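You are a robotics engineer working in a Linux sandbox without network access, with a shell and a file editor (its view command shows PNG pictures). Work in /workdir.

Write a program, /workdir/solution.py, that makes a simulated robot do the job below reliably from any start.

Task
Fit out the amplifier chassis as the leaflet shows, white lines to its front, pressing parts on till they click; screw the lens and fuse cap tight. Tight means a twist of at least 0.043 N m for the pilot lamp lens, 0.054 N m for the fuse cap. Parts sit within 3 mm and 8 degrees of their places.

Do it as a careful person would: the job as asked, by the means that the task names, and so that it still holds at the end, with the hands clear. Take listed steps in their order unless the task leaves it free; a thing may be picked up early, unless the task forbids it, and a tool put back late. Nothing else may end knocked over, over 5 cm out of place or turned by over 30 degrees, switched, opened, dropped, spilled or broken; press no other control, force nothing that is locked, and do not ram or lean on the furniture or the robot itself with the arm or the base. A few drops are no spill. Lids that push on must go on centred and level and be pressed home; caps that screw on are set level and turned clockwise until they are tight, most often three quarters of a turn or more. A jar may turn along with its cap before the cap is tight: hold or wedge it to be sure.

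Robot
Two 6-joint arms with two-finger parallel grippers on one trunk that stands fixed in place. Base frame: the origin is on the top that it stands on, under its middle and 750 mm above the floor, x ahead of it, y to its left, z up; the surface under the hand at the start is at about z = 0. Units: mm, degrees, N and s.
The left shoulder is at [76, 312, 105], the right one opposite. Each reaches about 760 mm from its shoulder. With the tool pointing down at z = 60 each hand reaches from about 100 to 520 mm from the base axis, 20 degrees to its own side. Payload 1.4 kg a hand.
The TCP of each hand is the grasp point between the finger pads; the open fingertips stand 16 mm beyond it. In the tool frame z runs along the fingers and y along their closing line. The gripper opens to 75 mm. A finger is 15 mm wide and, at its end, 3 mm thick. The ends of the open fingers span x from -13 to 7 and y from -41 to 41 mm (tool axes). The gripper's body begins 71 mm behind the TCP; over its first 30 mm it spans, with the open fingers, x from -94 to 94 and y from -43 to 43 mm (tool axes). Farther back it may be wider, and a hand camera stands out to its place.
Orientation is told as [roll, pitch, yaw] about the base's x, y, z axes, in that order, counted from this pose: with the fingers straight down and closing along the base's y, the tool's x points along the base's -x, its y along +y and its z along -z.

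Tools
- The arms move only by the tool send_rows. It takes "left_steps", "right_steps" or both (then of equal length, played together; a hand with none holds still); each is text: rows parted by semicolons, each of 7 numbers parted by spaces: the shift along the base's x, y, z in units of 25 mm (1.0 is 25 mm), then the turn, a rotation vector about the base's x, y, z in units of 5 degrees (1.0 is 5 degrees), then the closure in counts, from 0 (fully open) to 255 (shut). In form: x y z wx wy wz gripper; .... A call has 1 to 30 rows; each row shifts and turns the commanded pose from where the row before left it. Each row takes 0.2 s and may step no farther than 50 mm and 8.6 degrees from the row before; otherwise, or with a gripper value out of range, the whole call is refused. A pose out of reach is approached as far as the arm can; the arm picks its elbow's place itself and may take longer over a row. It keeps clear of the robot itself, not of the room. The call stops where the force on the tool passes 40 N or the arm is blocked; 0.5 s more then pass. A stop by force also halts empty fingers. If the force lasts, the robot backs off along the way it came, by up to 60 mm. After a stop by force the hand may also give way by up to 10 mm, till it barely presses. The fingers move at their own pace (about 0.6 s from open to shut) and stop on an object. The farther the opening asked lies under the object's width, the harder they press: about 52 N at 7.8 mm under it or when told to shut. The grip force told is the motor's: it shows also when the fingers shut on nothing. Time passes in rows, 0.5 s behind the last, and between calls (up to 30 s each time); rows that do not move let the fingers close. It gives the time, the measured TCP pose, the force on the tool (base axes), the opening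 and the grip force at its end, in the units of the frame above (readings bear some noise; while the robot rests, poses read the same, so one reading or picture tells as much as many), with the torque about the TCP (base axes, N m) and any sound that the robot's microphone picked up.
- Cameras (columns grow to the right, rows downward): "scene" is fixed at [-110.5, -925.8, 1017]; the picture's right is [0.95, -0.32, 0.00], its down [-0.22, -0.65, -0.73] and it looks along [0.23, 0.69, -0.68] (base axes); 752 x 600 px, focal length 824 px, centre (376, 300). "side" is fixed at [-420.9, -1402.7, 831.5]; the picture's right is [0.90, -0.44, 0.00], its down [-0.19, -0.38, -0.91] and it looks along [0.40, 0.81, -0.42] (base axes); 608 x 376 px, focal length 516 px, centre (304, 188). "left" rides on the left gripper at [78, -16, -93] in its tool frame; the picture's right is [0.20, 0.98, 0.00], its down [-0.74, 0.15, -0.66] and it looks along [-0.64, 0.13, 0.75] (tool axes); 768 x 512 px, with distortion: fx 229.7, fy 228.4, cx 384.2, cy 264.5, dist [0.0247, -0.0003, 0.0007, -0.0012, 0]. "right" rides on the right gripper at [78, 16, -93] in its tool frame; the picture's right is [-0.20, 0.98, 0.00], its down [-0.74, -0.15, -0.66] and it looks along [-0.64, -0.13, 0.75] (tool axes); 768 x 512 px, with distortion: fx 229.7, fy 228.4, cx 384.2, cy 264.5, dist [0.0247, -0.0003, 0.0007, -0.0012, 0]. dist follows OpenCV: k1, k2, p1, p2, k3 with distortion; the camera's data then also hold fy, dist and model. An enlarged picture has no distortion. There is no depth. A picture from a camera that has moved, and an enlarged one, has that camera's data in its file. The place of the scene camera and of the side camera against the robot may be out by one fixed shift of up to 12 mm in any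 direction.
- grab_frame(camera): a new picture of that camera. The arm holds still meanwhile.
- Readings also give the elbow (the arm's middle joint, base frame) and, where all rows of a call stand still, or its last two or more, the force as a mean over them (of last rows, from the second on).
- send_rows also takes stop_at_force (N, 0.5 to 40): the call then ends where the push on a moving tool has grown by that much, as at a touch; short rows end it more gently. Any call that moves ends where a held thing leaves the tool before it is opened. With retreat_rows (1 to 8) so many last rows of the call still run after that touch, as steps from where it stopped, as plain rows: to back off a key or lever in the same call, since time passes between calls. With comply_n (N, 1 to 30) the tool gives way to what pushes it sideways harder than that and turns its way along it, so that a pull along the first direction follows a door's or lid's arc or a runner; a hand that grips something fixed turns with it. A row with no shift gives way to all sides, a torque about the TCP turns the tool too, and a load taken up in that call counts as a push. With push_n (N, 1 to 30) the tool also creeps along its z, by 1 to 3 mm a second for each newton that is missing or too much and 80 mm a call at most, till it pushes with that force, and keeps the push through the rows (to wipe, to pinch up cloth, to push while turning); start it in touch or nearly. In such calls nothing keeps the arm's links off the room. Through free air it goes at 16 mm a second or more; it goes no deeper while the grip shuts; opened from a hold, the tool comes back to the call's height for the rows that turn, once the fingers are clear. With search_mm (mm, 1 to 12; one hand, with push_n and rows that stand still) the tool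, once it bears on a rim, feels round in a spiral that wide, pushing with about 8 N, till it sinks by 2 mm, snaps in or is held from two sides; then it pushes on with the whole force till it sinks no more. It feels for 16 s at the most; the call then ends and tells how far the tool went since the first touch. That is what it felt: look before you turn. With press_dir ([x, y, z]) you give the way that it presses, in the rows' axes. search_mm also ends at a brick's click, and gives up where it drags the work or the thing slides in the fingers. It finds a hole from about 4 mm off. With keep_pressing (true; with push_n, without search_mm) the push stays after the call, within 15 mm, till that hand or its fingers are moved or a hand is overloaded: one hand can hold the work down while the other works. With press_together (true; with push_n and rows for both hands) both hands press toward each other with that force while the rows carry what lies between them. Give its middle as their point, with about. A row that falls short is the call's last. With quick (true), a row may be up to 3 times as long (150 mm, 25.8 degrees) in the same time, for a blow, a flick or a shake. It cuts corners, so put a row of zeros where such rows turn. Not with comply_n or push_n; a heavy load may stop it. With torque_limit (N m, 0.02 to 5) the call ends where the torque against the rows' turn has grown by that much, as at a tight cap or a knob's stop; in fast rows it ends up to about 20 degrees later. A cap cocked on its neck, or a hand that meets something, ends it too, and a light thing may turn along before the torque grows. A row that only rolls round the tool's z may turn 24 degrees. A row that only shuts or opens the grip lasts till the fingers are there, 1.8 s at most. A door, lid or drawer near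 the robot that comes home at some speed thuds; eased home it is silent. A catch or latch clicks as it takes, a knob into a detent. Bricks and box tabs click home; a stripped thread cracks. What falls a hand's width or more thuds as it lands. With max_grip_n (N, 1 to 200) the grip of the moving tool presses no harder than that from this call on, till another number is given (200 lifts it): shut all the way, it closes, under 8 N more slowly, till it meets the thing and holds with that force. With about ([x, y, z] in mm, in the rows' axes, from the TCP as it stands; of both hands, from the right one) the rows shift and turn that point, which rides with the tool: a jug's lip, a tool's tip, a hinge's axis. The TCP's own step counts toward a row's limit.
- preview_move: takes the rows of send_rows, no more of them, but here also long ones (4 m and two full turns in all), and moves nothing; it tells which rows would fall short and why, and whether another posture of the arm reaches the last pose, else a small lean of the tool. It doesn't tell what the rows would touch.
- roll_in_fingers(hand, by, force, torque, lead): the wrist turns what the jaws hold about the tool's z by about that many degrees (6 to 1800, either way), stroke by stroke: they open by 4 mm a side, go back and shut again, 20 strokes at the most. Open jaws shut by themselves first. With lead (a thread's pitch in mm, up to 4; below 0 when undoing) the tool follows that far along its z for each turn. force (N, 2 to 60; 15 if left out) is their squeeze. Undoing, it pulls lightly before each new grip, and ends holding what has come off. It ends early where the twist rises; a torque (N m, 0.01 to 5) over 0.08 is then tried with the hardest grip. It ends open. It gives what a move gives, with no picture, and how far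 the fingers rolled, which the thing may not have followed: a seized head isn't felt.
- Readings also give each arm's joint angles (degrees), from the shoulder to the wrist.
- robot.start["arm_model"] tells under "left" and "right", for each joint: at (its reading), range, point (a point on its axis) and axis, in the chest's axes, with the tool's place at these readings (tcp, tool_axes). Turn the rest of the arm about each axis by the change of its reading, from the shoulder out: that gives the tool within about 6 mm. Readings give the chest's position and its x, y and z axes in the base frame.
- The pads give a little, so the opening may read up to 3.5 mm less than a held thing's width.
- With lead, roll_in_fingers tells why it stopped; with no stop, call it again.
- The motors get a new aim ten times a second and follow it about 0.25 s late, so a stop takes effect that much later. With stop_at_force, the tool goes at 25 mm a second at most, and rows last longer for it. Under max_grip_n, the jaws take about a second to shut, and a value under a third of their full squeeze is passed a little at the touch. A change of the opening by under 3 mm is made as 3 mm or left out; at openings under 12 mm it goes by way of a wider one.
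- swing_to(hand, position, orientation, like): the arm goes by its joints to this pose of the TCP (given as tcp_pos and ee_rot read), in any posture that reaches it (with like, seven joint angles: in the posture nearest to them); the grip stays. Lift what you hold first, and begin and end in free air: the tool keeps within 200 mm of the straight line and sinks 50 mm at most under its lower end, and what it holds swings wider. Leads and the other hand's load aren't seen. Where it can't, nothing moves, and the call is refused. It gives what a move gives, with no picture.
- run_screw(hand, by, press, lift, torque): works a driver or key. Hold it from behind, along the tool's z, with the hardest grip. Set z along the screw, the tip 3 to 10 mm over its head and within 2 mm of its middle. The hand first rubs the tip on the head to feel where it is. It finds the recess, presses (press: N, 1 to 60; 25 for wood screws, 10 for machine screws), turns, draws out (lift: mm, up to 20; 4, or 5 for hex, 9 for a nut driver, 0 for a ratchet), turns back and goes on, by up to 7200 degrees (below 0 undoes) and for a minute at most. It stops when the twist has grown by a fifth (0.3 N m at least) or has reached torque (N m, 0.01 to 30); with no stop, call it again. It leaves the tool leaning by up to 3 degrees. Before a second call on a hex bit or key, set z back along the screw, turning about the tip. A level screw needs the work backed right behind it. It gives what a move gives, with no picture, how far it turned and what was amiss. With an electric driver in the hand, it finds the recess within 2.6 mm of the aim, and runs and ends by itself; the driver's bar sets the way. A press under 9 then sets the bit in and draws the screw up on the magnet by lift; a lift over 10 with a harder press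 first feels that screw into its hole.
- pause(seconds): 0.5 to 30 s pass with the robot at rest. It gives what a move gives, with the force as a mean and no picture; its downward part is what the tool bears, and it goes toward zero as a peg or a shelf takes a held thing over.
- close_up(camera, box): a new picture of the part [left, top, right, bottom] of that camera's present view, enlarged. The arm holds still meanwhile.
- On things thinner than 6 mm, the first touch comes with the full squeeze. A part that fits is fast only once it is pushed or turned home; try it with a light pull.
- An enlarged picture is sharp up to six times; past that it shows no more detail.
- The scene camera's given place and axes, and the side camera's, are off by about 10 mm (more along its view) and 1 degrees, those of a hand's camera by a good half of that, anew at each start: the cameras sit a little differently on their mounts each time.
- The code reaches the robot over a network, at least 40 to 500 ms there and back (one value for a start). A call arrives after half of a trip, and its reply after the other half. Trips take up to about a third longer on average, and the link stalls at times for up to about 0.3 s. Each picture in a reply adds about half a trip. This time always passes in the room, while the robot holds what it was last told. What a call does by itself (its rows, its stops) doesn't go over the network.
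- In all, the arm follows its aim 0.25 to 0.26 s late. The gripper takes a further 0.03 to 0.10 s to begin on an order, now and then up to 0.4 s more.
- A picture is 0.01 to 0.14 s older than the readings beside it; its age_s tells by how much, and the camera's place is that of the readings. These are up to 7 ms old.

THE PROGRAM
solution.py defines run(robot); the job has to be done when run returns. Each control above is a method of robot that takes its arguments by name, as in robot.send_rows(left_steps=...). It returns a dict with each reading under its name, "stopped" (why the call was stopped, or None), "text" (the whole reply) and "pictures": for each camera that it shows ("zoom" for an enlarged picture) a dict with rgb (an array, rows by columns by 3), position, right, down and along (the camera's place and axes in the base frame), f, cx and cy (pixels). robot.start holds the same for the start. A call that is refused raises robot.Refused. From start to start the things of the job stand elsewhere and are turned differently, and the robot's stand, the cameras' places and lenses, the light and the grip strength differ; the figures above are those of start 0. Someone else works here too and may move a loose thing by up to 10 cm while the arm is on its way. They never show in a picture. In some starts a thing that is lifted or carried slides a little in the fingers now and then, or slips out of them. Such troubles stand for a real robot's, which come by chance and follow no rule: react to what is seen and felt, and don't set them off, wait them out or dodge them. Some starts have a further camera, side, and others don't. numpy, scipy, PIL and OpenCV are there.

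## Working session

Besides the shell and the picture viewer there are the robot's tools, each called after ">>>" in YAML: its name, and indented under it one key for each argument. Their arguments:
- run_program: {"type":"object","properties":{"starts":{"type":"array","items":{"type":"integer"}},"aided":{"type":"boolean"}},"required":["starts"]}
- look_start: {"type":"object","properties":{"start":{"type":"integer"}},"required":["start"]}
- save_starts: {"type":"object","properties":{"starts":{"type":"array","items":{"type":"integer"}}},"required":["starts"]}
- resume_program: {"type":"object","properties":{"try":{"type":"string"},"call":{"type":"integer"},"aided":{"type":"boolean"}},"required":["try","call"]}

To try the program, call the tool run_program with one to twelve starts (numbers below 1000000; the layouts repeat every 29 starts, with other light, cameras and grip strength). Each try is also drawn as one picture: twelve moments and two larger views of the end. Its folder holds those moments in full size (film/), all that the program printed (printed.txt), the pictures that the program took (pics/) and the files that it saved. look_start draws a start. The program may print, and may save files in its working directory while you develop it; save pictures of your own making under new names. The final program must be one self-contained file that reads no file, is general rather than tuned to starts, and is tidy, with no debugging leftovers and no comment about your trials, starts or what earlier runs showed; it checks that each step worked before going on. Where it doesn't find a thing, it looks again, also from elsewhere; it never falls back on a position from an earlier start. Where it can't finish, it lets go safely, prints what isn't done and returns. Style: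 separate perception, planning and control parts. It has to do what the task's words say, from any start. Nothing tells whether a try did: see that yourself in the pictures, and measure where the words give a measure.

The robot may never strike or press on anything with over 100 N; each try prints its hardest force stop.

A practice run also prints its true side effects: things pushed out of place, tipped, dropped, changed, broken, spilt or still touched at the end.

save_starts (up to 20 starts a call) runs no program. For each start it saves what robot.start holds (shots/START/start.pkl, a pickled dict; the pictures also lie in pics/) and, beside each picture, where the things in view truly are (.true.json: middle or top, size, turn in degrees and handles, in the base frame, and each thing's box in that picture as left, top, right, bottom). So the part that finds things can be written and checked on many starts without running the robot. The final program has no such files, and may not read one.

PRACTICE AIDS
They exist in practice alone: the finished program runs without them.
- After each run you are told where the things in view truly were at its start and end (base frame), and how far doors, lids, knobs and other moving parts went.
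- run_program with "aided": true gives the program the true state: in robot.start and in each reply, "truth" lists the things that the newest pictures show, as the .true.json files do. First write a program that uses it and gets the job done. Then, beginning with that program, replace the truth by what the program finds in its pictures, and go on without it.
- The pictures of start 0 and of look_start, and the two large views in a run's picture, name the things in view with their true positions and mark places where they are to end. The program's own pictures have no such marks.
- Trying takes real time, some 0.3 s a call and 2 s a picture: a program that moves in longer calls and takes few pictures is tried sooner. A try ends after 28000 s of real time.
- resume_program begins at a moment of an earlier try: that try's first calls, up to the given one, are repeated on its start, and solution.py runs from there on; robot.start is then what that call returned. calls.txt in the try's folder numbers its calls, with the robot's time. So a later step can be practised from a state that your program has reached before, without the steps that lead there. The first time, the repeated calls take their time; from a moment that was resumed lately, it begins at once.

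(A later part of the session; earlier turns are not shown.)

```bash
cd /workdir; cat src/e_find.py; cat exp/h.py exp/x3.py exp/x4.py
```

```text
# ======================================================================================
# Perception: finding the parts, their exact poses and their white lines
# ======================================================================================


CONVINCING = 0.31  # the likeness that tells a part from whatever else is on the bench
EXPECTED = 0.24  # the likeness that is enough at the one place where a part belongs


class Ground:
    """The height of what a part can rest on, all over the bench."""

    CORNER, SIZE = vec(-260, -640), (520, 1280)

    def __init__(self):
        x, y = np.meshgrid(*[corner + 0.5 + np.arange(size) for corner, size in zip(self.CORNER, self.SIZE)], indexing="ij")
        self.map = np.zeros(self.SIZE, np.float32)
        for solid in floors() + fixtures():
            dx, dy = np.abs(x - solid.T[0, 3]), np.abs(y - solid.T[1, 3])
            over = np.hypot(dx, dy) < solid.half[0] if solid.round else (dx < solid.half[0]) & (dy < solid.half[1])
            self.map[over] = np.maximum(self.map[over], solid.T[2, 3] + solid.half[2])
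        self.furniture = Room(furniture())
        for holes, radius in ((BIG_HOLES, 12.5), (SMALL_HOLES, 8.5), ([FUSE_STAND], 6.0)):
            for hole in holes:
                self.map[np.hypot(x - hole[0], y - hole[1]) < radius] = MAT_TOP

    def under(self, points):
        cells = np.clip(points[..., :2] - self.CORNER, 0, np.subtract(self.SIZE, 1)).astype(int)
        return self.map[cells[..., 0], cells[..., 1]]

    def gap(self, kind, middles, axes):
        """How far each pose of a part hangs over the ground; below zero it is sunk in."""
        down = unit(axes * axes[:, 2:] - EZ + 1e-4 * EX)
        points = hull_of(kind) @ np.stack([down, np.cross(axes, down), axes], 1) + middles[:, None]
        return (points[..., 2] - self.under(points)).min(1)


@functools.lru_cache(maxsize=None)
def hull_of(kind):
    """Points on a part's surface, counted from its middle."""
    rings = [(h, r) for h, r, _ in kind.outline if r > 0.55 * kind.radius or h == 0]
    if kind.glass:
        rings += [(h, kind.glass[2]) for h in np.linspace(*kind.glass[:2], 5)]
    rings += [((h0 + h1) / 2 + d, r0) for (h0, r0, _), (h1, r1, _) in zip(kind.outline, kind.outline[1:]) if h1 - h0 > 40 for d in (-15, 0, 15)]
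    return np.array([r * level(a) + (h - kind.length / 2) * EZ for h, r in rings for a in (0, 60, -60, 180)])


def support_for(kind, middles, axes, scans, sharpness):
    """How much the pictures speak for each pose, per picture that shows it."""
    total, shown, _ = np.sum([scan.evidence(kind, middles, axes, sharpness) for scan in scans], 0)
    return total / (shown + 0.4)


def likeness(part, scans):
    """How much the pictures speak for a part, per millimetre of its edges; over CONVINCING it is there."""
    total, _, length = np.sum([scan.evidence(part.kind, part.middle[None], part.axis[None], 1) for scan in scans], 0)
    return float(total[0] / (length[0] + 25))


def refine(part, scans, ground, shift, lean, sharpnesses, draws=120):
    """A resting part, moved by about this shift and lean (toward its x and y) to where it fits the pictures best."""
    kind, middle, R, lean = part.kind, part.middle, part.T[:3, :3], np.radians(lean) * np.ones(2)
    for sharpness in sharpnesses:
        def poses(changes):
            return middle + changes[:, :3], unit(R[:, 2] + changes[:, 3:] @ R[:, :2].T)

        def score(changes):
            middles, axes = poses(changes)
            gap = ground.gap(kind, middles, axes)
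            return support_for(kind, middles, axes, scans, sharpness) - 0.25 * kind.length * np.log(1 + (gap / 2) ** 2)

        change, fit = best_guess(score, np.diag(vec(shift, shift, shift / 2, *lean)), 2 * draws, 4, draws)
        (middle,), (axis,) = poses(change[None])
        R, shift, lean = frame_on_axis(axis, R[:, 0]), shift * 0.4, lean * 0.4
    return placed(kind, middle, axis, R[:, 0], fit)


def settled(part, scans, ground, shift, lean, sharpnesses, draws=120):
    """Like refine, but a part is taken to stand upright or to lie flat unless the pictures clearly deny it."""
    kind = part.kind
    free = refine(part, scans, ground, shift, lean, sharpnesses, draws)
    if abs(free.tilt - 90) < 12:
        true = placed(kind, free.middle, level(heading(free.axis)) - kind.droop * EZ, EZ)
        true = refine(true, scans, ground, shift / 2, (0, lean / 2), sharpnesses, draws // 2)
    elif abs(free.tilt - 90) > 65:
        axis = np.sign(free.axis[2]) * EZ
        true = placed(kind, free.middle + 0.3 * kind.length * axis[2] * (free.axis - axis), axis, free.T[:3, 0])
        true = refine(true, scans, ground, max(shift / 2, angle_between(axis, free.axis) / 8), 0, sharpnesses, draws // 2)
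        if not kind.pins[0]:
            return true
    else:
        return free
    true.score *= 1.15
    return max(free, true, key=lambda p: p.score)


def rough_poses(kind, spots, ground):
    """Every way that a part may stand, lean or lie over these spots, as middles and axes."""
    axes = [EZ] + [level(a) for a in range(0, 360, 20 if kind.length > 30 else 30)]
    axes += [unit(level(a) + steep * EZ) for steep in (1, 2.6) for a in range(0, 360, 45) if kind.pins[0]]
    axes = np.repeat(axes, len(spots), 0)
    middles = np.resize(spots, axes.shape)
    feet = middles - axes * kind.length * 0.4
    level_with = np.where(axes[:, 2] > 0.1, ground.under(feet), np.minimum(ground.under(middles), (ground.under(feet) + ground.under(2 * middles - feet)) / 2 + 5))
    middles[:, 2] = level_with + np.abs(axes[:, 2]) * kind.length / 2 + np.hypot(axes[:, 0], axes[:, 1]) * kind.radius * (1 - 0.6 * axes[:, 2])
    return middles, axes


def square(middle, half):
    return middle[0] - half, middle[0] + half, middle[1] - half, middle[1] + half


def candidates(kind, count, areas, scans, ground):
    """The most likely poses of a kind of part at so many places within areas, fitted to the pictures."""
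    spots = np.array([(x, y, 10.0) for x0, x1, y0, y1 in areas for x in np.arange(x0, x1, 4.5) for y in np.arange(y0, y1, 4.5)])
    spots[:, 2] += ground.under(spots)
    spots = spots[ground.furniture.distances(spots).min(1) > 0]
    worth = np.array([scan.worth(spots) for scan in scans]) if len(spots) else np.zeros((len(scans), 0))
    middles, axes = [], []
    for i, scan in enumerate(scans):
        own = spots[(worth.argmax(0) == i) & (worth[i] > 0)]
        if len(own):
            m, a = rough_poses(kind, own, ground)
            score = np.concatenate([scan.evidence(kind, m[k:k + 1500], a[k:k + 1500], 0)[0] for k in range(0, len(m), 1500)])
            best = np.argsort(-score)[:len(score) // 40 + 20]
            middles.append(m[best])
            axes.append(a[best])
    if not middles:
        return []
    middles, axes = np.concatenate(middles), np.concatenate(axes)
    score = support_for(kind, middles, axes, scans, 0)
    found = []
    for _ in range(count):
        if score.max() < 5:
            break
        near = np.linalg.norm(middles - middles[score.argmax()], axis=1) < 9 + 0.25 * kind.length
        local, tried = score * near, []
        while len(tried) < 4 and local.max() > 0.45 * score.max():
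            k = local.argmax()
            tried.append(refine(placed(kind, middles[k], axes[k]), scans, ground, 3.5, 10 * (axes[k, 2] < 1), [0], 40))
            local[axes @ axes[k] > 0.75] = 0
        found += [settled(part, scans, ground, 1.6, 5, [1], 60) for part in sorted(tried, key=lambda p: -p.score)[:2]]
        score[near] = 0
    return found


def overlap(a, b):
    """How deep two parts are sunk into each other."""
    balls = a.balls()
    return float((balls[:, 3] - Room(b.solids()).distances(balls[:, :3]).min(1)).max())


def find_parts(wanted, areas, scans, ground, known=()):
    """Up to the wanted number of each kind of part within areas, other than the known ones.

    The most convincing is taken first, and what it hides no longer speaks for any other."""
    options = [part for kind, count in wanted.items() if count for part in candidates(kind, count + 3, areas, scans, ground)]
    found = []
    while True:
        options = [part for part in options if sum(other.kind is part.kind for other in found) < wanted[part.kind]
                   and ground.furniture.distances(part.middle[None]).min() > 0.4 * part.kind.radius
                   and all(overlap(part, other) < 5 for other in found[-1:] or known)]
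        merits = [likeness(part, scans) for part in options]
        merits = [part.score * min(merit, 0.8) * (merit > CONVINCING) for part, merit in zip(options, merits)]
        if max(merits, default=0) < 8:
            return found
        part = settled(options[np.argmax(merits)], scans, ground, 1.2, 3, (1, 2), 80)
        find_line(part, scans)
        found.append(part)
        for scan in scans:
            scan.cover(part.balls())


def find_in_place(part, scans):
    """Whether the pictures show an upright part just where it is thought to be; looks for its white line there."""
    def score(shifts):
        return support_for(part.kind, part.middle + shifts, np.tile(EZ, (len(shifts), 1)), scans, 1)

    seen = Part(part.kind, shifted(part.T, best_guess(score, np.diag(vec(1.2, 1.2, 0.6)), 150, 3, 60)[0]))
    find_line(seen, scans)
    if seen.line_seen:
        part.T[:3, :3] = seen.T[:3, :3]
    return likeness(seen, scans) > EXPECTED


def is_in_stand(part):
    return part.kind is FUSE and not part.history and norm((part.middle - FUSE_STAND)[:2]) < 1


def find_again(part, scan, ground, others):
    """Brings a resting part's pose up to date from a close picture; False if it is not there."""
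    kind = part.kind
    if is_in_stand(part) and find_in_place(part, [scan]):
        return True
    options = [settled(part, [scan], ground, 2.5, 4, (0, 1), 80)]
    if likeness(options[0], [scan]) < 0.6:
        options += candidates(kind, 1, [square(part.middle, 27.1)], [scan], ground)
    best = max(options, key=lambda option: option.score)
    if not kind.pins[0]:
        reverse = settled(placed(kind, best.middle, -best.axis), [scan], ground, 1.2, 2, (1,), 50)
        best = reverse if reverse.score > best.score + (16 if best.tilt < 30 else 4) else best
    if likeness(best, [scan]) < CONVINCING or any(overlap(best, other) > 7 for other in others):
        return False
    best = settled(best, [scan], ground, 0.8, 2, (2,), 80)
    part.line_seen &= norm(best.middle - part.middle) < 4
    part.T = pose(frame_on_axis(best.axis, part.T[:3, 0]), best.T[:3, 3])
    find_line(part, [scan])
    return True


def find_in_hand(part, tool, scan):
    """Brings a held part's pose up to date from a picture; gives whether it has clearly slid."""
    kind, R = part.kind, tool[:3, :3]
    to_middle = (part.middle - apply(tool, 6 * EZ)) @ part.axis
    pivot, leans = part.middle - to_middle * part.axis, np.array([cross(R[:, 1], part.axis), R[:, 1]])

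    def fit(spread, sharpnesses):
        def poses(changes):
            axes = unit(part.axis + np.radians(changes[:, 3:]) @ leans)
            return pivot + changes[:, :3] @ R.T + to_middle * axes, axes

        def score(changes):
            return scan.evidence(kind, *poses(changes), sharpness)[0] - 2 * np.sum((changes / spread) ** 2, 1)

        start = np.zeros(5)
        for step, sharpness in enumerate(sharpnesses):
            start = start + best_guess(lambda c: score(start + c), np.diag(spread) * 0.5 ** step, 300, 4, 100)[0]
        (middle,), (axis,) = poses(start[None])
        return placed(kind, middle, axis, part.T[:3, 0], float(score(start[None])[0]))

    swing = 1.0 if kind.length > 35 else 0.1  # a picture does not tell how a short part leans
    kept = fit(vec(1.2, 1.8, 0.9, 1.6 * swing, 0.6 * swing), (1, 2))
    moved = fit(vec(5, 1.8, 7, 3.5 * swing, 0.6 * swing), (0, 1, 2))
    slid = (moved.score - kept.score) * max(likeness(moved, [scan]), 0) > 0.33 * max(kept.score, 40)
    part.T = (moved if slid else kept).T
    find_line(part, [scan])
    return slid


def line_evidence(part, scan, angles, shifts):
    """For the white line at each angle round a part (rows) and shifted aside (columns):
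    how strongly it shows there, and how well that place is seen."""
    R = part.T[:3, :3]
    out = np.array([R @ level(a) for a in angles])[:, None, None, None]
    aside = np.cross(part.axis, out)
    total = weight = 0.0
    for (h0, r0), (h1, r1), width, contrast in part.kind.line:
        heights, radii = (np.linspace(a, b, 7)[:, None, None] for a, b in ((h0, h1), (r0, r1)))
        across = width * vec(-1.15, -0.33, 0.33, 1.15)[:, None] + shifts[:, None, None, None] * (h0 == h1)
        on_side = float(h0 != h1)
        points = part.T[:3, 3] + heights * part.axis + (radii - on_side * across ** 2 / (2 * r1)) * out + across * aside
        normals = unit(out + across / r1 * aside) if on_side else part.axis
        white, seen = scan.whiteness(points)
        facing = np.sum(unit(scan.view.eye - points) * normals, -1)
        sight = (seen * np.clip((facing - 0.12) * 4, 0, 1)).min(-1) * min(1.0, contrast) ** 0.5
        ridge = np.clip((white[..., 1:3].mean(-1) - white[..., ::3].max(-1)) / contrast, -0.3, 2.0)
        total, weight = total + np.mean(ridge * sight, -1), weight + sight.mean(-1)
    return total, weight


def find_line(part, scans):
    """Turns a part's x to its white line if the pictures show it, else to the side that they show least."""
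    if not part.kind.line:
        return
    angles, shifts = np.arange(0, 360, 1.5), np.linspace(-0.8, 0.8, 9)
    total, weight = np.sum([line_evidence(part, scan, angles, shifts) for scan in scans], 0)
    strength = ndimage.gaussian_filter1d(total / (weight + 0.15), 1.5, axis=0, mode="wrap") - 0.12 * shifts ** 2
    sight = weight[:, 4]
    if strength.max() > 0.5:
        part.T, part.line_seen = part.T @ pose(rot(EZ * angles[strength.max(1).argmax()])), True
    elif sight[0] > 0.5 or not part.line_seen:
        likely = ndimage.gaussian_filter1d(np.exp(-6 * sight) * (2 + np.cos(np.radians(angles))), 20, mode="wrap")
        part.T, part.line_seen = part.T @ pose(rot(EZ * angles[likely.argmax()])), False

# ---------------------------------------------------------------- development harness
import resource, pickle, time, builtins, traceback, os
np.set_printoptions(precision=1,suppress=True,linewidth=190)
_out=open('log.txt','w'); _pk=open('views.pkl','wb')
START=int(os.getcwd().split('start')[-1]) if 'start' in os.getcwd() else 0
CYS={0:100,1:200,2:100,3:200,4:200,5:200,6:200,7:50,8:100,9:200,10:100,11:150,12:200,13:200,14:150,15:50,16:100,17:100,18:150,19:200,20:200,21:200,22:200,23:150,24:100,25:100,26:100,27:50,28:150}
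NAMES={POWER:'power',RECTIFIER:'rect',CAPACITOR:'filter',PREAMP:'preamp',SHIELD:'tube sh',FUSE:'mains',LENS:'pilot',CAP:'fuse cap',BLACK_KNOB:'ampl',RED_KNOB:'ampl'}
class H: t=0; calls=0; truth=[]; n=0; job=None; loud=False; t0=time.time()
def log(*a): builtins.print(f'{H.calls:4d} {H.t:5.0f}',*[re.sub(' +',' ',str(x)).replace('[ ','[') if isinstance(x,np.ndarray) else x for x in a],file=_out,flush=True)
def print(*a):
    log('PRINT',*a)
    if a[0].startswith(('LEFT','Stopped')): builtins.print(*a)
def usage(): r=resource.getrusage(0); return f'cpu {r.ru_utime+r.ru_stime:.0f} mem {r.ru_maxrss//1024} real {time.time()-H.t0:.0f}'
class Spy:
    def __init__(s,robot): s.robot=robot; s.start=robot.start; s.Refused=robot.Refused
    def __getattr__(s,n):
        f=getattr(s.robot,n)
        def g(**k):
            H.calls+=1
            try: r=f(**k)
            except s.Refused as e: log('   REFUSED',str(e)[:300]); raise
            H.t=r.get('t',H.t)
            if r.get('truth'): H.truth=r['truth']
            if n not in('grab_frame','close_up'):
                x=' | '.join(l for l in r['text'].split('\n') if not l.startswith(('left_','right_','chest','t:','truth')) and l.strip() and 'joints allow' not in l and not l.startswith('stops so far'))
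                if x: log('   >',x[:260])
            return r
        return g
def true_of(part):
    ts=[(vec(*t['centre'])-(259.0,CYS[START%29],0),t) for t in H.truth if t['name'].startswith(NAMES[part.kind]) and 'centre' in t]
    if not ts: return None
    p,t=min(ts,key=lambda x:norm(x[0]-part.middle)); return p,t['yaw']-90,t['tilt']
def tell(part):
    s=f"{part.kind.name[:9]} {re.sub(' +',' ',str(part.middle))} t{part.tilt:.1f}"+(f" l{heading(part.T[:3,0]):.0f}{'' if part.line_seen else '?'}" if part.kind.line else ''); t=true_of(part)
    if t and norm(t[0]-part.middle)<25: s+=f" | err {re.sub(' +',' ',str(part.middle-t[0]))} t{t[2]}"+(f" dl{wrap(heading(part.T[:3,0])-t[1]):.0f}" if part.kind.line and t[2]<30 else '')
    return s
def keep(view,tag,**more):
    d={k:v for k,v in view.__dict__.items() if k!='rgb'}; H.n+=1
    d.update(more,tag=tag,n=H.n,call=H.calls,shot=dict(view.shot.__dict__),truth=H.truth,jpg=cv2.imencode('.jpg',view.rgb[...,::-1],[cv2.IMWRITE_JPEG_QUALITY,95])[1],
             parts=[(p.kind.name,p.T.copy(),p.line_seen,p.fitted) for p in H.job.cell.parts])
    pickle.dump(d,_pk); _pk.flush(); return f'#{H.n}'
class _P(pickle.Pickler):
    def persistent_id(s,o):
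        if isinstance(o,Spy): return 'robot'
        if isinstance(o,Kind): return 'kind:'+o.name
        if isinstance(o,Ground): return 'ground'
        if isinstance(o,type) and globals().get(o.__name__) is o and o.__module__==Spy.__module__: return o.__name__
class _U(pickle.Unpickler):
    def persistent_load(s,n):
        if n.startswith('kind:'): return next(k for k in KINDS if k.name==n[5:])
        return s.spy if n=='robot' else Ground() if n=='ground' else globals()[n]
def checkpoint(): _P(open(f'ck_{H.calls}.pkl','wb')).dump((H.calls,H.job))
def restore(robot,path):
    u=_U(open(path,'rb')); u.spy=Spy(robot); H.calls,H.job=u.load(); return H.job
def hook(owner,name):
    def deco(f):
        old=owner[name] if isinstance(owner,dict) else getattr(owner,name)
        def new(*a,**k): return f(old,*a,**k)
        owner.__setitem__(name,new) if isinstance(owner,dict) else setattr(owner,name,new)
    return deco
def st(arm):
    r=arm.reply; T=arm.tool; A=arm.aimed
    s=f"F{vec(*r[arm.name+'_force'])} Mz{r[arm.name+'_moment'][2]:.2f} gap{arm.gap:.1f} g{r[arm.name+'_gripper_force']:.0f} aim{A[:3,3]-T[:3,3]}"
    return re.sub(' +',' ',(f"foot{arm.part.T[:3,3]} t{arm.part.tilt:.1f} " if arm.part else f"tcp{T[:3,3]} ")+s).replace('[ ','[')
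G=globals()
@hook(Cell,'scan_of')
def _(old,cell,arm,whole,view,target,without=None):
    s=old(cell,arm,whole,view,target,without); s.tag=keep(view,'scan',arm=arm.name,target=target,placed=whole.placed,without=next((i for i,p in enumerate(cell.parts) if p is without),None))
    s.tag+=('' if whole.placed else ' unplaced')+f' cam{norm(whole.eye-arm.model.camera(whole.shot)[:3,3]):.1f}'; return s
@hook(Cell,'overview')
def _(old,cell,arm):
    T=arm.tool; v=old(cell,arm); d=arm.tool[:3,3]-T[:3,3]
    if norm(d)>1.5 and not cell.unseen[arm.name]: log('   model moved',d)
    return v
@hook(G,'find_again')
def _(old,part,scan,ground,others):
    m=part.middle; r=old(part,scan,ground,others); log('  again',scan.tag,r,f'moved {norm(part.middle-m):.1f} like {likeness(part,[scan]):.2f}',tell(part)); pickle.dump(dict(tag='result',n=H.n,kind=part.kind.name,T=part.T),_pk); return r
@hook(G,'find_in_hand')
def _(old,part,tool,scan):
    m=part.middle; r=old(part,tool,scan); log('  inhand',scan.tag,'SLID' if r else '','by',part.middle-m,f'like {likeness(part,[scan]):.2f}',tell(part)); pickle.dump(dict(tag='result',n=H.n,kind=part.kind.name,T=part.T),_pk); return r
@hook(G,'find_in_place')
def _(old,part,scans):
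    r=old(part,scans); log('  inplace',scans[0].tag,r,f'like {likeness(part,scans):.2f}',tell(part)); pickle.dump(dict(tag='result',n=H.n,kind=part.kind.name,T=part.T),_pk); return r
@hook(Cell,'survey')
def _(old,cell,arm):
    n=len(cell.parts); old(cell,arm); log('SURVEY',arm.name,arm.model.x[:6],'leaflet',None if cell.leaflet is None else vec(*cell.leaflet[:2,3],heading(cell.leaflet[:3,0])),'missing',{k.name:c for k,c in cell.missing().items() if c and (k in LAID_OUT[arm.name] or k is FUSE)},usage())
    for p in cell.parts[n:]: log('    ',tell(p),f'sc{p.score:.0f}')
@hook(Cell,'search')
def _(old,cell,kind,near,*a,**k):
    log(' SEARCH',kind.name,near); before=list(cell.parts); r=old(cell,kind,near,*a,**k); log(' searched',r,[tell(p) for p in cell.parts if p not in before]); return r
@hook(Job,'fill')
def _(old,job,seat):
    checkpoint(); log('SEAT',seat.name,seat.kind.name,usage()); old(job,seat)
@hook(Job,'take')
def _(old,job,m):
    tool=m.part.T@m.grip; log(' TAKE',m.arm.name,'SEAT' if m.seated else 'park',f"c{m.cost:.1f}",m.part.middle,f"t{m.part.tilt:.0f} lean{angle_between(m.grip[:3,2],-EZ):.0f} h{m.grip[2,3]:.0f} gap{m.gap:.0f} tool{angle_between(tool[:3,2],-EZ):.0f}>{angle_between((m.place@m.grip)[:3,2],-EZ):.0f} to",m.place[:3,3],f't{angle_between(m.place[:3,2],EZ):.0f}')
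    r=old(job,m); log('  taken',r,st(m.arm) if r else ''); return r
@hook(Arm,'grip')
def _(old,arm,part,force):
    T=arm.tool; old(arm,part,force); log('  grip moved',arm.tool[:3,3]-T[:3,3],st(arm))
@hook(Arm,'release')
def _(old,arm,gap,gently=False):
    T=arm.tool; s=st(arm); old(arm,gap,gently); log('  release',s,'moved',arm.tool[:3,3]-T[:3,3])
@hook(Arm,'press')
def _(old,arm,q,force): r=old(arm,q,force); log('  press',force,st(arm),'CLICK' if arm.clicked else ''); return r
@hook(Arm,'close_in')
def _(old,arm,T,*a):
    n=H.calls; r=old(arm,T,*a); d=(inv(T)@arm.tool)[:3,3]
    if not r or norm(d)>1.5: log('    close_in',r,H.calls-n,d,st(arm))
    return r
@hook(Cell,'get_clear')
def _(old,cell,arm):
    T=arm.tool; old(cell,arm); log('   get_clear',arm.name,arm.tool[:3,3]-T[:3,3])
@hook(Arm,'twist')
def _(old,arm,poses,torque):
    T=arm.tool; r=old(arm,poses,torque); log('  twist',f'{len(poses)*6} got {-heading((arm.tool@inv(T))[:3,0])%360:.0f}',r,st(arm)); return r
@hook(Arm,'glide')
def _(old,arm,*poses,**k):
    old(arm,*poses,**k)
    if H.loud: log('    glide',len(poses),st(arm))
@hook(Arm,'settle')
def _(old,arm,T,*a):
    d=pose_gap(arm.tool,T); n=H.calls; loud,H.loud=H.loud,False; old(arm,T,*a); H.loud=loud; e=pose_gap(arm.tool,T)
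    if max(e)>1.2 or H.loud: log(f'    settle {d[0]:.1f}/{d[1]:.1f} > {e[0]:.1f}/{e[1]:.1f} in {H.calls-n}')
for _n in('slip_past','touch_down','is_stuck'):
    @hook(Job,_n)
    def _(old,job,*a,_n=_n):
        H.loud=True
        try: r=old(job,*a)
        finally: H.loud=False
        log('  '+_n,r); return r
@hook(Job,'sweep')
def _(old,*a): r=old(*a); log('  sweep',r); return r
@hook(Cell,'travel')
def _(old,cell,arm,goal,gap=None):
    t=H.t; old(cell,arm,goal,gap); d=pose_gap(arm.tool,arm.model.tool(goal))
    if d[0]>5 or H.t-t>14: log(f'   travel off {d[0]:.1f}/{d[1]:.1f} {H.t-t:.0f}s',arm.q,goal)
SUBSETS=None
def run(robot):
    cv2.setNumThreads(1); job=H.job=Job(Spy(robot))
    try:
        if SUBSETS: job.seats=[job.seats[i] for i in SUBSETS[START//29%len(SUBSETS)]]
        try: job.run()
        except (Setback,GiveUp) as reason: print(f"Stopped: {reason}.")
        job.finish(); print('LEFT',[s.name for s in job.seats],usage())
    except Exception: log(traceback.format_exc()); builtins.print('EXC')
SUBSETS=None
SUBSETS=None
PICK=[0,4,10,12,13,11]
def zig(angle,width,amp=7.5,n=27):
    return [amp*(abs((i+2)%8-4)/2-1)*level(angle)+width*(2*i/(n-1)-1)*level(angle+90) for i in range(n)]
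@hook(Job,'slip_past')
def _(old,job,arm,tool_at,rim,doubt):
    H.loud=False; base=heading(arm.tool[:3,0]); res={}
    for trial in range(15):
        method=trial%3; off=2.5*level(72*(trial//3)+20)
        at=lambda h: shifted(tool_at(h),off)
        arm.glide(at(rim+3),stride=4.0); arm.settle(at(rim+3)); arm.glide(at(rim-7),stride=3.5); touch=arm.part.T[2,3]; got='F'
        if trial==0: top=touch
        top=max(top,touch)
        if touch<top-2.5: got=0
        else:
            for k in range(4):
                if method==0:
                    inner,outer=RINGS[k]
                    arm.glide(*[shifted(at(touch-2.5),r*level(45*i)) for i,r in enumerate(np.linspace(inner,outer,24))],at(touch-2.5),at(touch-7),stride=6.0)
                else:
                    a,w=((0,2.8),(90,3.6),(45,4.2),(135,4.2))[k]
                    arm.rub([shifted(at(touch),z) for z in zig(base+a,w,(7.5,9)[method-1])]+[at(touch)],(1.5,3.0)[method-1])
                log('    rub',method,k,st(arm))
                if arm.part.T[2,3]<touch-2.7: got=k+1; break
        res.setdefault(method,[]).append(got); log('  TRIAL',method,off,f'touch {touch:.1f}',got,st(arm))
        arm.glide(tool_at(arm.part.T[2,3]),tool_at(rim+6),stride=4.0)
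        if arm.part.T[2,3]<rim: arm.glide(tool_at(rim+20),stride=4.0)
        if arm.part.T[2,3]<rim: log('STUCK'); break
    builtins.print(arm.part.kind.name,arm.name,res); raise SystemExit
def run(robot):
    cv2.setNumThreads(1); job=H.job=Job(Spy(robot))
    try:
        job.seats=[job.seats[PICK[START//29%6]]]; job.run()
    except SystemExit: pass
    except Exception: log(traceback.format_exc()); builtins.print('EXC')
```

```bash
cd /workdir; cat src/g_moves.py; cat dev/ed.py
```

```text
# ======================================================================================
# Planning: the next move for a part. It goes to its seat if one hold suits both ends. Else it
# is stood upright where a hand can take it from above, or first laid down where that can be done.
# All costs are in the same units, of which one more move costs MOVE.
# ======================================================================================

MOVE = 12.0
ROLL = 9.0  # how far a part may roll when it is laid down
SPINS = np.arange(0, 360, 15)
TURNS = np.array([pose(rot(EZ * angle)) for angle in SPINS])
SUMS = (np.arange(len(SPINS))[:, None] + np.arange(len(SPINS))) % len(SPINS)


def grips_at(spin, lean, height, deep, aside):
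    """Poses of the tool in a part's frame: it leans from the part's axis, and the axis at this
    height passes so deep beyond the TCP and so far aside from it."""
    grips = np.tile(np.eye(4), (len(spin), 1, 1))
    grips[:, :3, :3] = Rotation.from_euler("ZY", np.column_stack([spin, lean]), degrees=True).as_matrix() @ TOOL_DOWN
    grips[:, :3, 3] = np.outer(height, EZ) + np.einsum("nij,nj->ni", grips[:, :3, :3], np.column_stack([1 + 0 * deep, aside, -deep]))
    return grips


class Holds:
    """Ways to hold a kind of part, short of a turn round its axis.

    For each: the tool's pose in the part's frame, how far it leans from the axis, the gap and a
    cost, which is infinite if the pads would not bear."""

    def __init__(self, kind, grips):
        heights = np.arange(0.25, kind.length, 0.5)
        x, _, z = np.einsum("nji,nhj->inh", grips[:, :3, :3], np.outer(heights, EZ) - grips[:, None, :3, 3])
        radii, nearby = (kind.girth(heights) * ((z < 16 + spare) & (x < 7 + spare) & (x > finger_edge(z) - spare)) for spare in (0, 2.5))
        touched = (radii > radii.max(1, keepdims=True) - 0.5) & (radii > 0)
        count = np.maximum(touched.sum(1), 1)
        deep = np.where(touched, z, 16).min(1)
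        self.grips, self.gaps = grips, 2 * radii.max(1)
        self.leans = np.round(np.degrees(np.arccos(np.clip(-grips[:, 2, 2], -1, 1))))
        self.costs = 60 / np.minimum(count, 50) + 5 * (self.gaps < 1.4 * kind.radius) + 4 * (2 * nearby.max(1) > self.gaps + 1)
        self.costs += (self.leans > 30) * (np.abs(touched @ heights / count - kind.length / 2) / 25 + 0.15 * np.maximum(deep - 6, 0))
        self.costs[(count < 8) | (z.min(1) < -48) | (deep > 13.2) | (np.where(touched, z, -99).max(1) < 4)] = np.inf


@functools.lru_cache(maxsize=None)
def usual_grips(kind):
    rows = []
    for lean in [0] + [sign * lean for lean in (12, 25, 40, 50, 57, 66, 78, 90, 105, 120, 135) for sign in (1, -1)]:
        step = 7.0 if kind.length > 35 else 3.0 if abs(lean) > 30 else 1.5
        rows += [(0, lean, height, deep, 0) for height in np.arange(kind.length - 2, 2, -step) for deep in (11, 6.5)[:1 + (abs(lean) > 30)]]
    grips = grips_at(*np.array(rows).T)
    return grips[np.isfinite(Holds(kind, grips).costs)]


def way_back(kind, grip):
    """How far the tool has to draw back from a grip for its fingertips to be well off the part."""
    if angle_between(grip[:3, 2], -EZ) > 30:
        return 38.0
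    return kind.length - grip[2, 3] + 16 + 8


class Move:
    """An arm takes a part with the tool at grip, in the part's frame, and brings it to the pose place."""

    def __init__(self, cost, arm=None, part=None, grip=None, gap=0.0, opening=0.0, place=None):
        self.cost, self.arm, self.part, self.grip = cost, arm, part, grip
        self.gap, self.opening, self.place, self.seated = gap, opening, place, False

    def tool_at_end(self, held):
        """The tool's pose that brings the part to its place, if the part has the pose held in the tool frame."""
        R = self.place[:3, :3]
        if not (self.seated and self.part.kind.line):
            comes = (self.place @ self.grip @ held)[:3, :3]
            R = align(comes[:, 2], R[:, 2]) @ comes
        return pose(R, self.place[:3, 3]) @ inv(held)


def cheapest(moves):
    return min(moves, key=lambda move: move.cost, default=Move(np.inf))


class Planner:
    """Plans for one part and its seat. rooms holds what each arm has to keep clear of.

    whim spreads the costs at random, so that a move that has failed need not be chosen again."""

    def __init__(self, rooms, ground, part, seat, whim, random, spare=12.0):
        self.rooms, self.ground, self.part, self.seat, self.kind = rooms, ground, part, seat, part.kind
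        self.opening, self.whim, self.random = 2 * part.kind.radius + spare, whim, random
        self.holds, self.takes = Holds(part.kind, usual_grips(part.kind)), {}
        straight = np.flatnonzero(self.holds.leans <= (0 if seat.lead else 12 if seat.pressed else 25 if part.tilt < 30 else 66))
        self.fits = {arm: self._fits(arm, straight) for arm in rooms}
        self.least_fit = min(fit.min(initial=3 * MOVE) for _, fit in self.fits.values())

    def room_for_hand(self, arm, tools):
        """For poses of the open hand: how far the joints keep from their limits, and the hand from the room."""
        margin = arm.kinematics.margin(arm.model.rough_joints(tools))
        groups = hand_groups(round(self.opening), round(2 * self.kind.radius - 1), arm.kinematics.sign_of_side)
        clear = np.full(margin.shape, -99.0)
        clear[margin > 0] = self.rooms[arm].least_distance(tools[margin > 0], groups, 6.0)
        return margin, clear

    def _strain(self, arm, tools, among):
        """The cost of having the open hand at each of these poses; infinite where it cannot be."""
        tools, strain = tools[among], np.full(among.shape, np.inf)
        margin, clear = self.room_for_hand(arm, tools)
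        stretch = np.maximum(np.linalg.norm(tools[:, :2, 3] - arm.foot[:2], axis=1) - 380, 0)
        ease = 0.25 * np.maximum(13 - margin, 0) + (stretch / 60) ** 2 + np.arccos(np.clip(-tools[:, 2, 2], -1, 1))
        strain[among] = np.where((margin > 5) & (clear > 0.7), 3 / (np.abs(clear) + 0.7) - 0.45, np.inf) + ease
        return strain

    def _table(self, arm, T, chosen, rise=25.0):
        """The costs of the chosen holds (rows) at each turn (columns) on the part at a pose.

        The hand also has to rise from there and to draw back along its fingers."""
        tools = T @ TURNS @ self.holds.grips[chosen, None]
        back, raised = tools.copy(), tools.copy()
        back[..., 3] -= tools[..., 2] * np.array([way_back(self.kind, grip) for grip in self.holds.grips[chosen]])[:, None, None]
        raised[..., 2, 3] += rise
        margin = np.minimum(*[arm.kinematics.margin(arm.model.rough_joints(poses)) for poses in (back, raised)])
        table = self._strain(arm, tools, margin > 4) + 0.2 * np.maximum(9 - margin, 0)
        return table + 0.3 * self._strain(arm, back, np.isfinite(table)) + self.whim * self.random.random(table.shape)

    def _fits(self, arm, chosen):
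        """The holds with which an arm can seat the part, and their costs."""
        seat = self.seat
        table = self._table(arm, seat.pose(seat.home), chosen, seat.clear + 7 - seat.home)
        table += (self.holds.costs + self.holds.leans / 8)[chosen, None]
        if seat.lead:
            beside = [[np.roll(np.isfinite(table), way * step, 1) for step in range(1, 17)] for way in (1, -1)]
            sweep = 15 * np.cumprod(beside, 1).sum((0, 1))
            table += np.where(sweep < 60, np.inf, 1200 / np.maximum(sweep, 1) - 5)
        elif self.kind.pins[0] and self.kind.line:
            table += 1.5 * (np.abs(wrap(SPINS - 180)) > 50)
        best = np.argsort(table.min(1))[:10]
        best = best[np.isfinite(table[best].min(1))]
        return chosen[best], table[best]

    def _takes(self, arm):
        """The costs of all holds on the part where it is."""
        if arm not in self.takes:
            self.takes[arm] = self._table(arm, self.part.T, np.arange(len(self.holds.costs))) + self.holds.costs[:, None]
        return self.takes[arm]

    def can_be_taken(self):
        return any(np.isfinite(self._takes(arm)).any() for arm in self.rooms)

    def take_only_by(self, offers):
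        """Lets the part be taken by these (arm, grip, cost) alone."""
        first = len(self.holds.grips)
        self.holds = Holds(self.kind, np.array([*self.holds.grips] + [grip for _, grip, _ in offers]))
        self.takes = {arm: np.full((len(self.holds.grips), len(SPINS)), np.inf) for arm in self.rooms}
        for row, (arm, _, cost) in enumerate(offers, first):
            self.takes[arm][row, 0] = cost
        return self

    def reach_in(self):
        """For a part that none of the usual holds can get at: seeks the clearest grips between and beside them."""
        low, high = vec(-180, -135, 2, 8, -4), vec(180, 135, self.kind.length - 2, 13, 4)
        offers = []
        for arm in self.rooms:
            guesses = self.random.uniform(low, high, (12000, 5))
            for step in range(7):
                holds = Holds(self.kind, grips_at(*guesses.T)) if step else None
                tools = self.part.T @ grips_at(*guesses.T)
                margin, clear = self.room_for_hand(arm, tools)
                back = np.minimum(*self.room_for_hand(arm, tools @ pose(p=-30 * EZ))) if step else margin
                costs = -3 * np.minimum(np.minimum(clear, margin - 6), back - 3) + (holds.costs if step else 0)
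                best = np.argsort(costs)[:40 if step else 150]
                found = [(arm, grips_at(*guesses[i:i + 1].T)[0], costs[i] + 18) for i in best[:6] if clear[i] > -0.5 and min(margin[i], back[i]) > 0]
                spread = self.random.normal(size=(500, 5)) * (8, 8, 4, 1.5, 1.5) * 0.7 ** step
                guesses = np.concatenate([guesses[best], np.clip(guesses[self.random.choice(best, 500)] + spread, low, high)])
            offers += found
        return self.take_only_by(offers)

    def _move(self, arm, chosen, table, T, future):
        """The best move to the pose T, or to a turn of it, with the future costs of each turn."""
        if not len(chosen):
            return Move(np.inf)
        total = self._takes(arm)[chosen, :, None] + table[:, SUMS] + future
        row, spin, turn = np.unravel_index(total.argmin(), total.shape)
        hold = chosen[row]
        return Move(total.min(), arm, self.part, TURNS[spin] @ self.holds.grips[hold], self.holds.gaps[hold],
                    self.opening, T @ TURNS[turn])

    def _best_takes(self, arm, count):
        """The cheapest holds on the part where it is, of as many different leans as may be."""
        costs, leans = self._takes(arm).min(1), self.holds.leans
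        rank = costs + 0.5 * np.sum((leans == leans[:, None]) & (costs < costs[:, None]), 1)
        best = np.argsort(rank)[:count]
        return best[np.isfinite(costs[best])]

    def to_seat(self):
        if self.part.line_hidden:
            return Move(np.inf)
        turns = np.where(SPINS == 0, 0.0, np.inf if self.kind.line else 0.0)
        move = cheapest(self._move(arm, *self.fits[arm], self.seat.pose(self.seat.home), turns) for arm in self.rooms)
        move.seated = True
        return move

    def _onward(self, spot):
        """For the part upright at a spot, at each turn: the cost of getting it to its seat from there."""
        costs = np.full(len(SPINS), self.least_fit + 2 * MOVE + norm(spot - self.seat.place) / 25)
        for arm, (chosen, fit) in self.fits.items():
            if len(chosen):
                table = self._table(arm, pose(p=spot), chosen)
                costs = np.minimum(costs, (fit[:, :, None] + table[:, SUMS]).min((0, 1)))
        if not self.kind.line:
            return np.full(len(SPINS), MOVE + costs.min())
        return MOVE + ndimage.gaussian_filter1d(costs, 1 if self.part.line_seen else 2.5, mode="wrap")

    def _spots(self, arm, size, count, along=0 * EX):
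        """Free, flat places of this radius in an arm's reach, drawn out both ways along a vector.

        The best come first, each with a cost."""
        spots = np.stack(np.meshgrid(np.arange(-170, 131, 15.0), np.arange(-500, 521, 15.0), [0.0]), -1).reshape(-1, 3)
        spots[:, 2] = self.ground.under(spots)
        ends = [0 * along, along, -along] if along.any() else [along]
        around = self.ground.under(spots[:, None] + np.array([end + (size + 4) * level(a) for end in ends for a in range(0, 360, 30)]))
        spots = spots[np.all(around == spots[:, 2:], 1) & np.isin(spots[:, 2], (0, MAT_TOP, CHASSIS_TOP))]
        out = np.linalg.norm(spots - arm.foot, axis=1)
        spots = spots[(out > 150) & (out < 480)]
        room = self.rooms[arm]
        beside = np.array([s.T[2, 3] + s.half[2] for s in room.solids]) > spots[:, 2:] + 1
        free = np.min([np.where(beside, room.distances(spots + end + 12 * EZ), np.inf).min(1) for end in ends], 0) - size
        costs = 0.05 * np.maximum(35 - free, 0) + 1.2 * (spots[:, 2] == 0) + 4 * (spots[:, 2] == CHASSIS_TOP)
        costs += np.linalg.norm(spots - self.part.middle, axis=1) / 250 + np.linalg.norm(spots - self.seat.place, axis=1) / 400
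        picked = []
        for i in np.argsort(costs)[free[np.argsort(costs)] > 9]:
            if len(picked) < count and all(norm(spots[i] - spot) > 40 for spot, _ in picked):
                picked.append((spots[i], costs[i]))
        return picked

    def upright(self):
        best = Move(np.inf)
        for arm in self.rooms:
            chosen = self._best_takes(arm, 28)
            least = self._takes(arm).min() + MOVE + self.least_fit
            for spot, cost in self._spots(arm, self.kind.radius, 50) if len(chosen) else []:
                if np.isfinite(best.cost) and cost + least > best.cost - 0.8:
                    break
                table = self._table(arm, pose(p=spot), chosen)
                if np.isfinite(table).any():
                    best = cheapest([best, self._move(arm, chosen, table, pose(p=spot), self._onward(spot) + cost)])
        return best

    def _raisings(self, arm):
        """The holds with which an arm can best stand the part up, and the costs of that."""
        holds = self.holds
        leaning = np.flatnonzero((holds.leans >= 50) & (holds.leans <= 57))
        leaning = leaning[np.argsort(holds.costs[leaning])][:24]
        costs = [self._table(arm, pose(p=spot), leaning).min(1) + cost for spot, cost in self._spots(arm, self.kind.radius, 20)]
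        costs = np.min(costs, 0, initial=2 * MOVE) + holds.costs[leaning]
        best = np.argsort(costs)[:8]
        return leaning[best], costs[best]

    def laid_down(self):
        """The best move that leaves the part lying in a new way, so that an arm can stand it up even if it rolls."""
        kind, best = self.kind, Move(np.inf)
        raisings = {arm: self._raisings(arm) for arm in self.rooms}
        for arm, angle in itertools.product(self.rooms, range(0, 360, 30)):
            chosen, along = self._best_takes(arm, 12), level(angle) * (kind.length - kind.radius) / 2
            for spot, cost in self._spots(arm, kind.radius + ROLL / 2, 12, along) if len(chosen) else []:
                T = placed(kind, spot + kind.radius * EZ, along, EZ).T
                if any(pose_gap(T, was)[0] < 30 and angle_between(along, was[:3, 2]) < 25 for was in self.part.history + [self.part.T]):
                    continue
                move = self._move(arm, chosen, self._table(arm, T, chosen), T, 2.5 * MOVE + cost)
                if move.cost < best.cost - 2:
                    rolled = [shifted(T, aside * level(angle + 90)) for aside in (-ROLL, ROLL)]
                    move.cost += min([2 * MOVE] + [max((self._table(raiser, at, holds).min(1) + costs).min() for at in rolled)
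                                                   for raiser, (holds, costs) in raisings.items()])
                    best = cheapest([best, move])
        return best


def next_move(planners, steps=(Planner.to_seat, Planner.upright, Planner.laid_down)):
    """The best move of the first sort that any of these planners finds."""
    for step in steps:
        move = cheapest(step(planner) for planner in planners)
        if np.isfinite(move.cost):
            return move
    return None
def sub(path, old, new, count=1):
    s=open(path).read(); assert s.count(old)>=1, (path, old)
    if count==1: assert s.count(old)==1, ('many',path,old)
    open(path,'w').write(s.replace(old,new))
def between(path, a, b, new):
    s=open(path).read(); i=s.index(a); j=s.index(b,i) if b else len(s)
    open(path,'w').write(s[:i]+new+s[j:])
A1,A2,A3,B,C,D,E,F,G,H,I,J=['/workdir/src/'+n+'.py' for n in 'a1_geometry a2_bench a3_parts b_view c_register d_scan e_find f_paths g_moves h_arm i_cell j_job'.split()]
HH='/workdir/exp/h.py'
```

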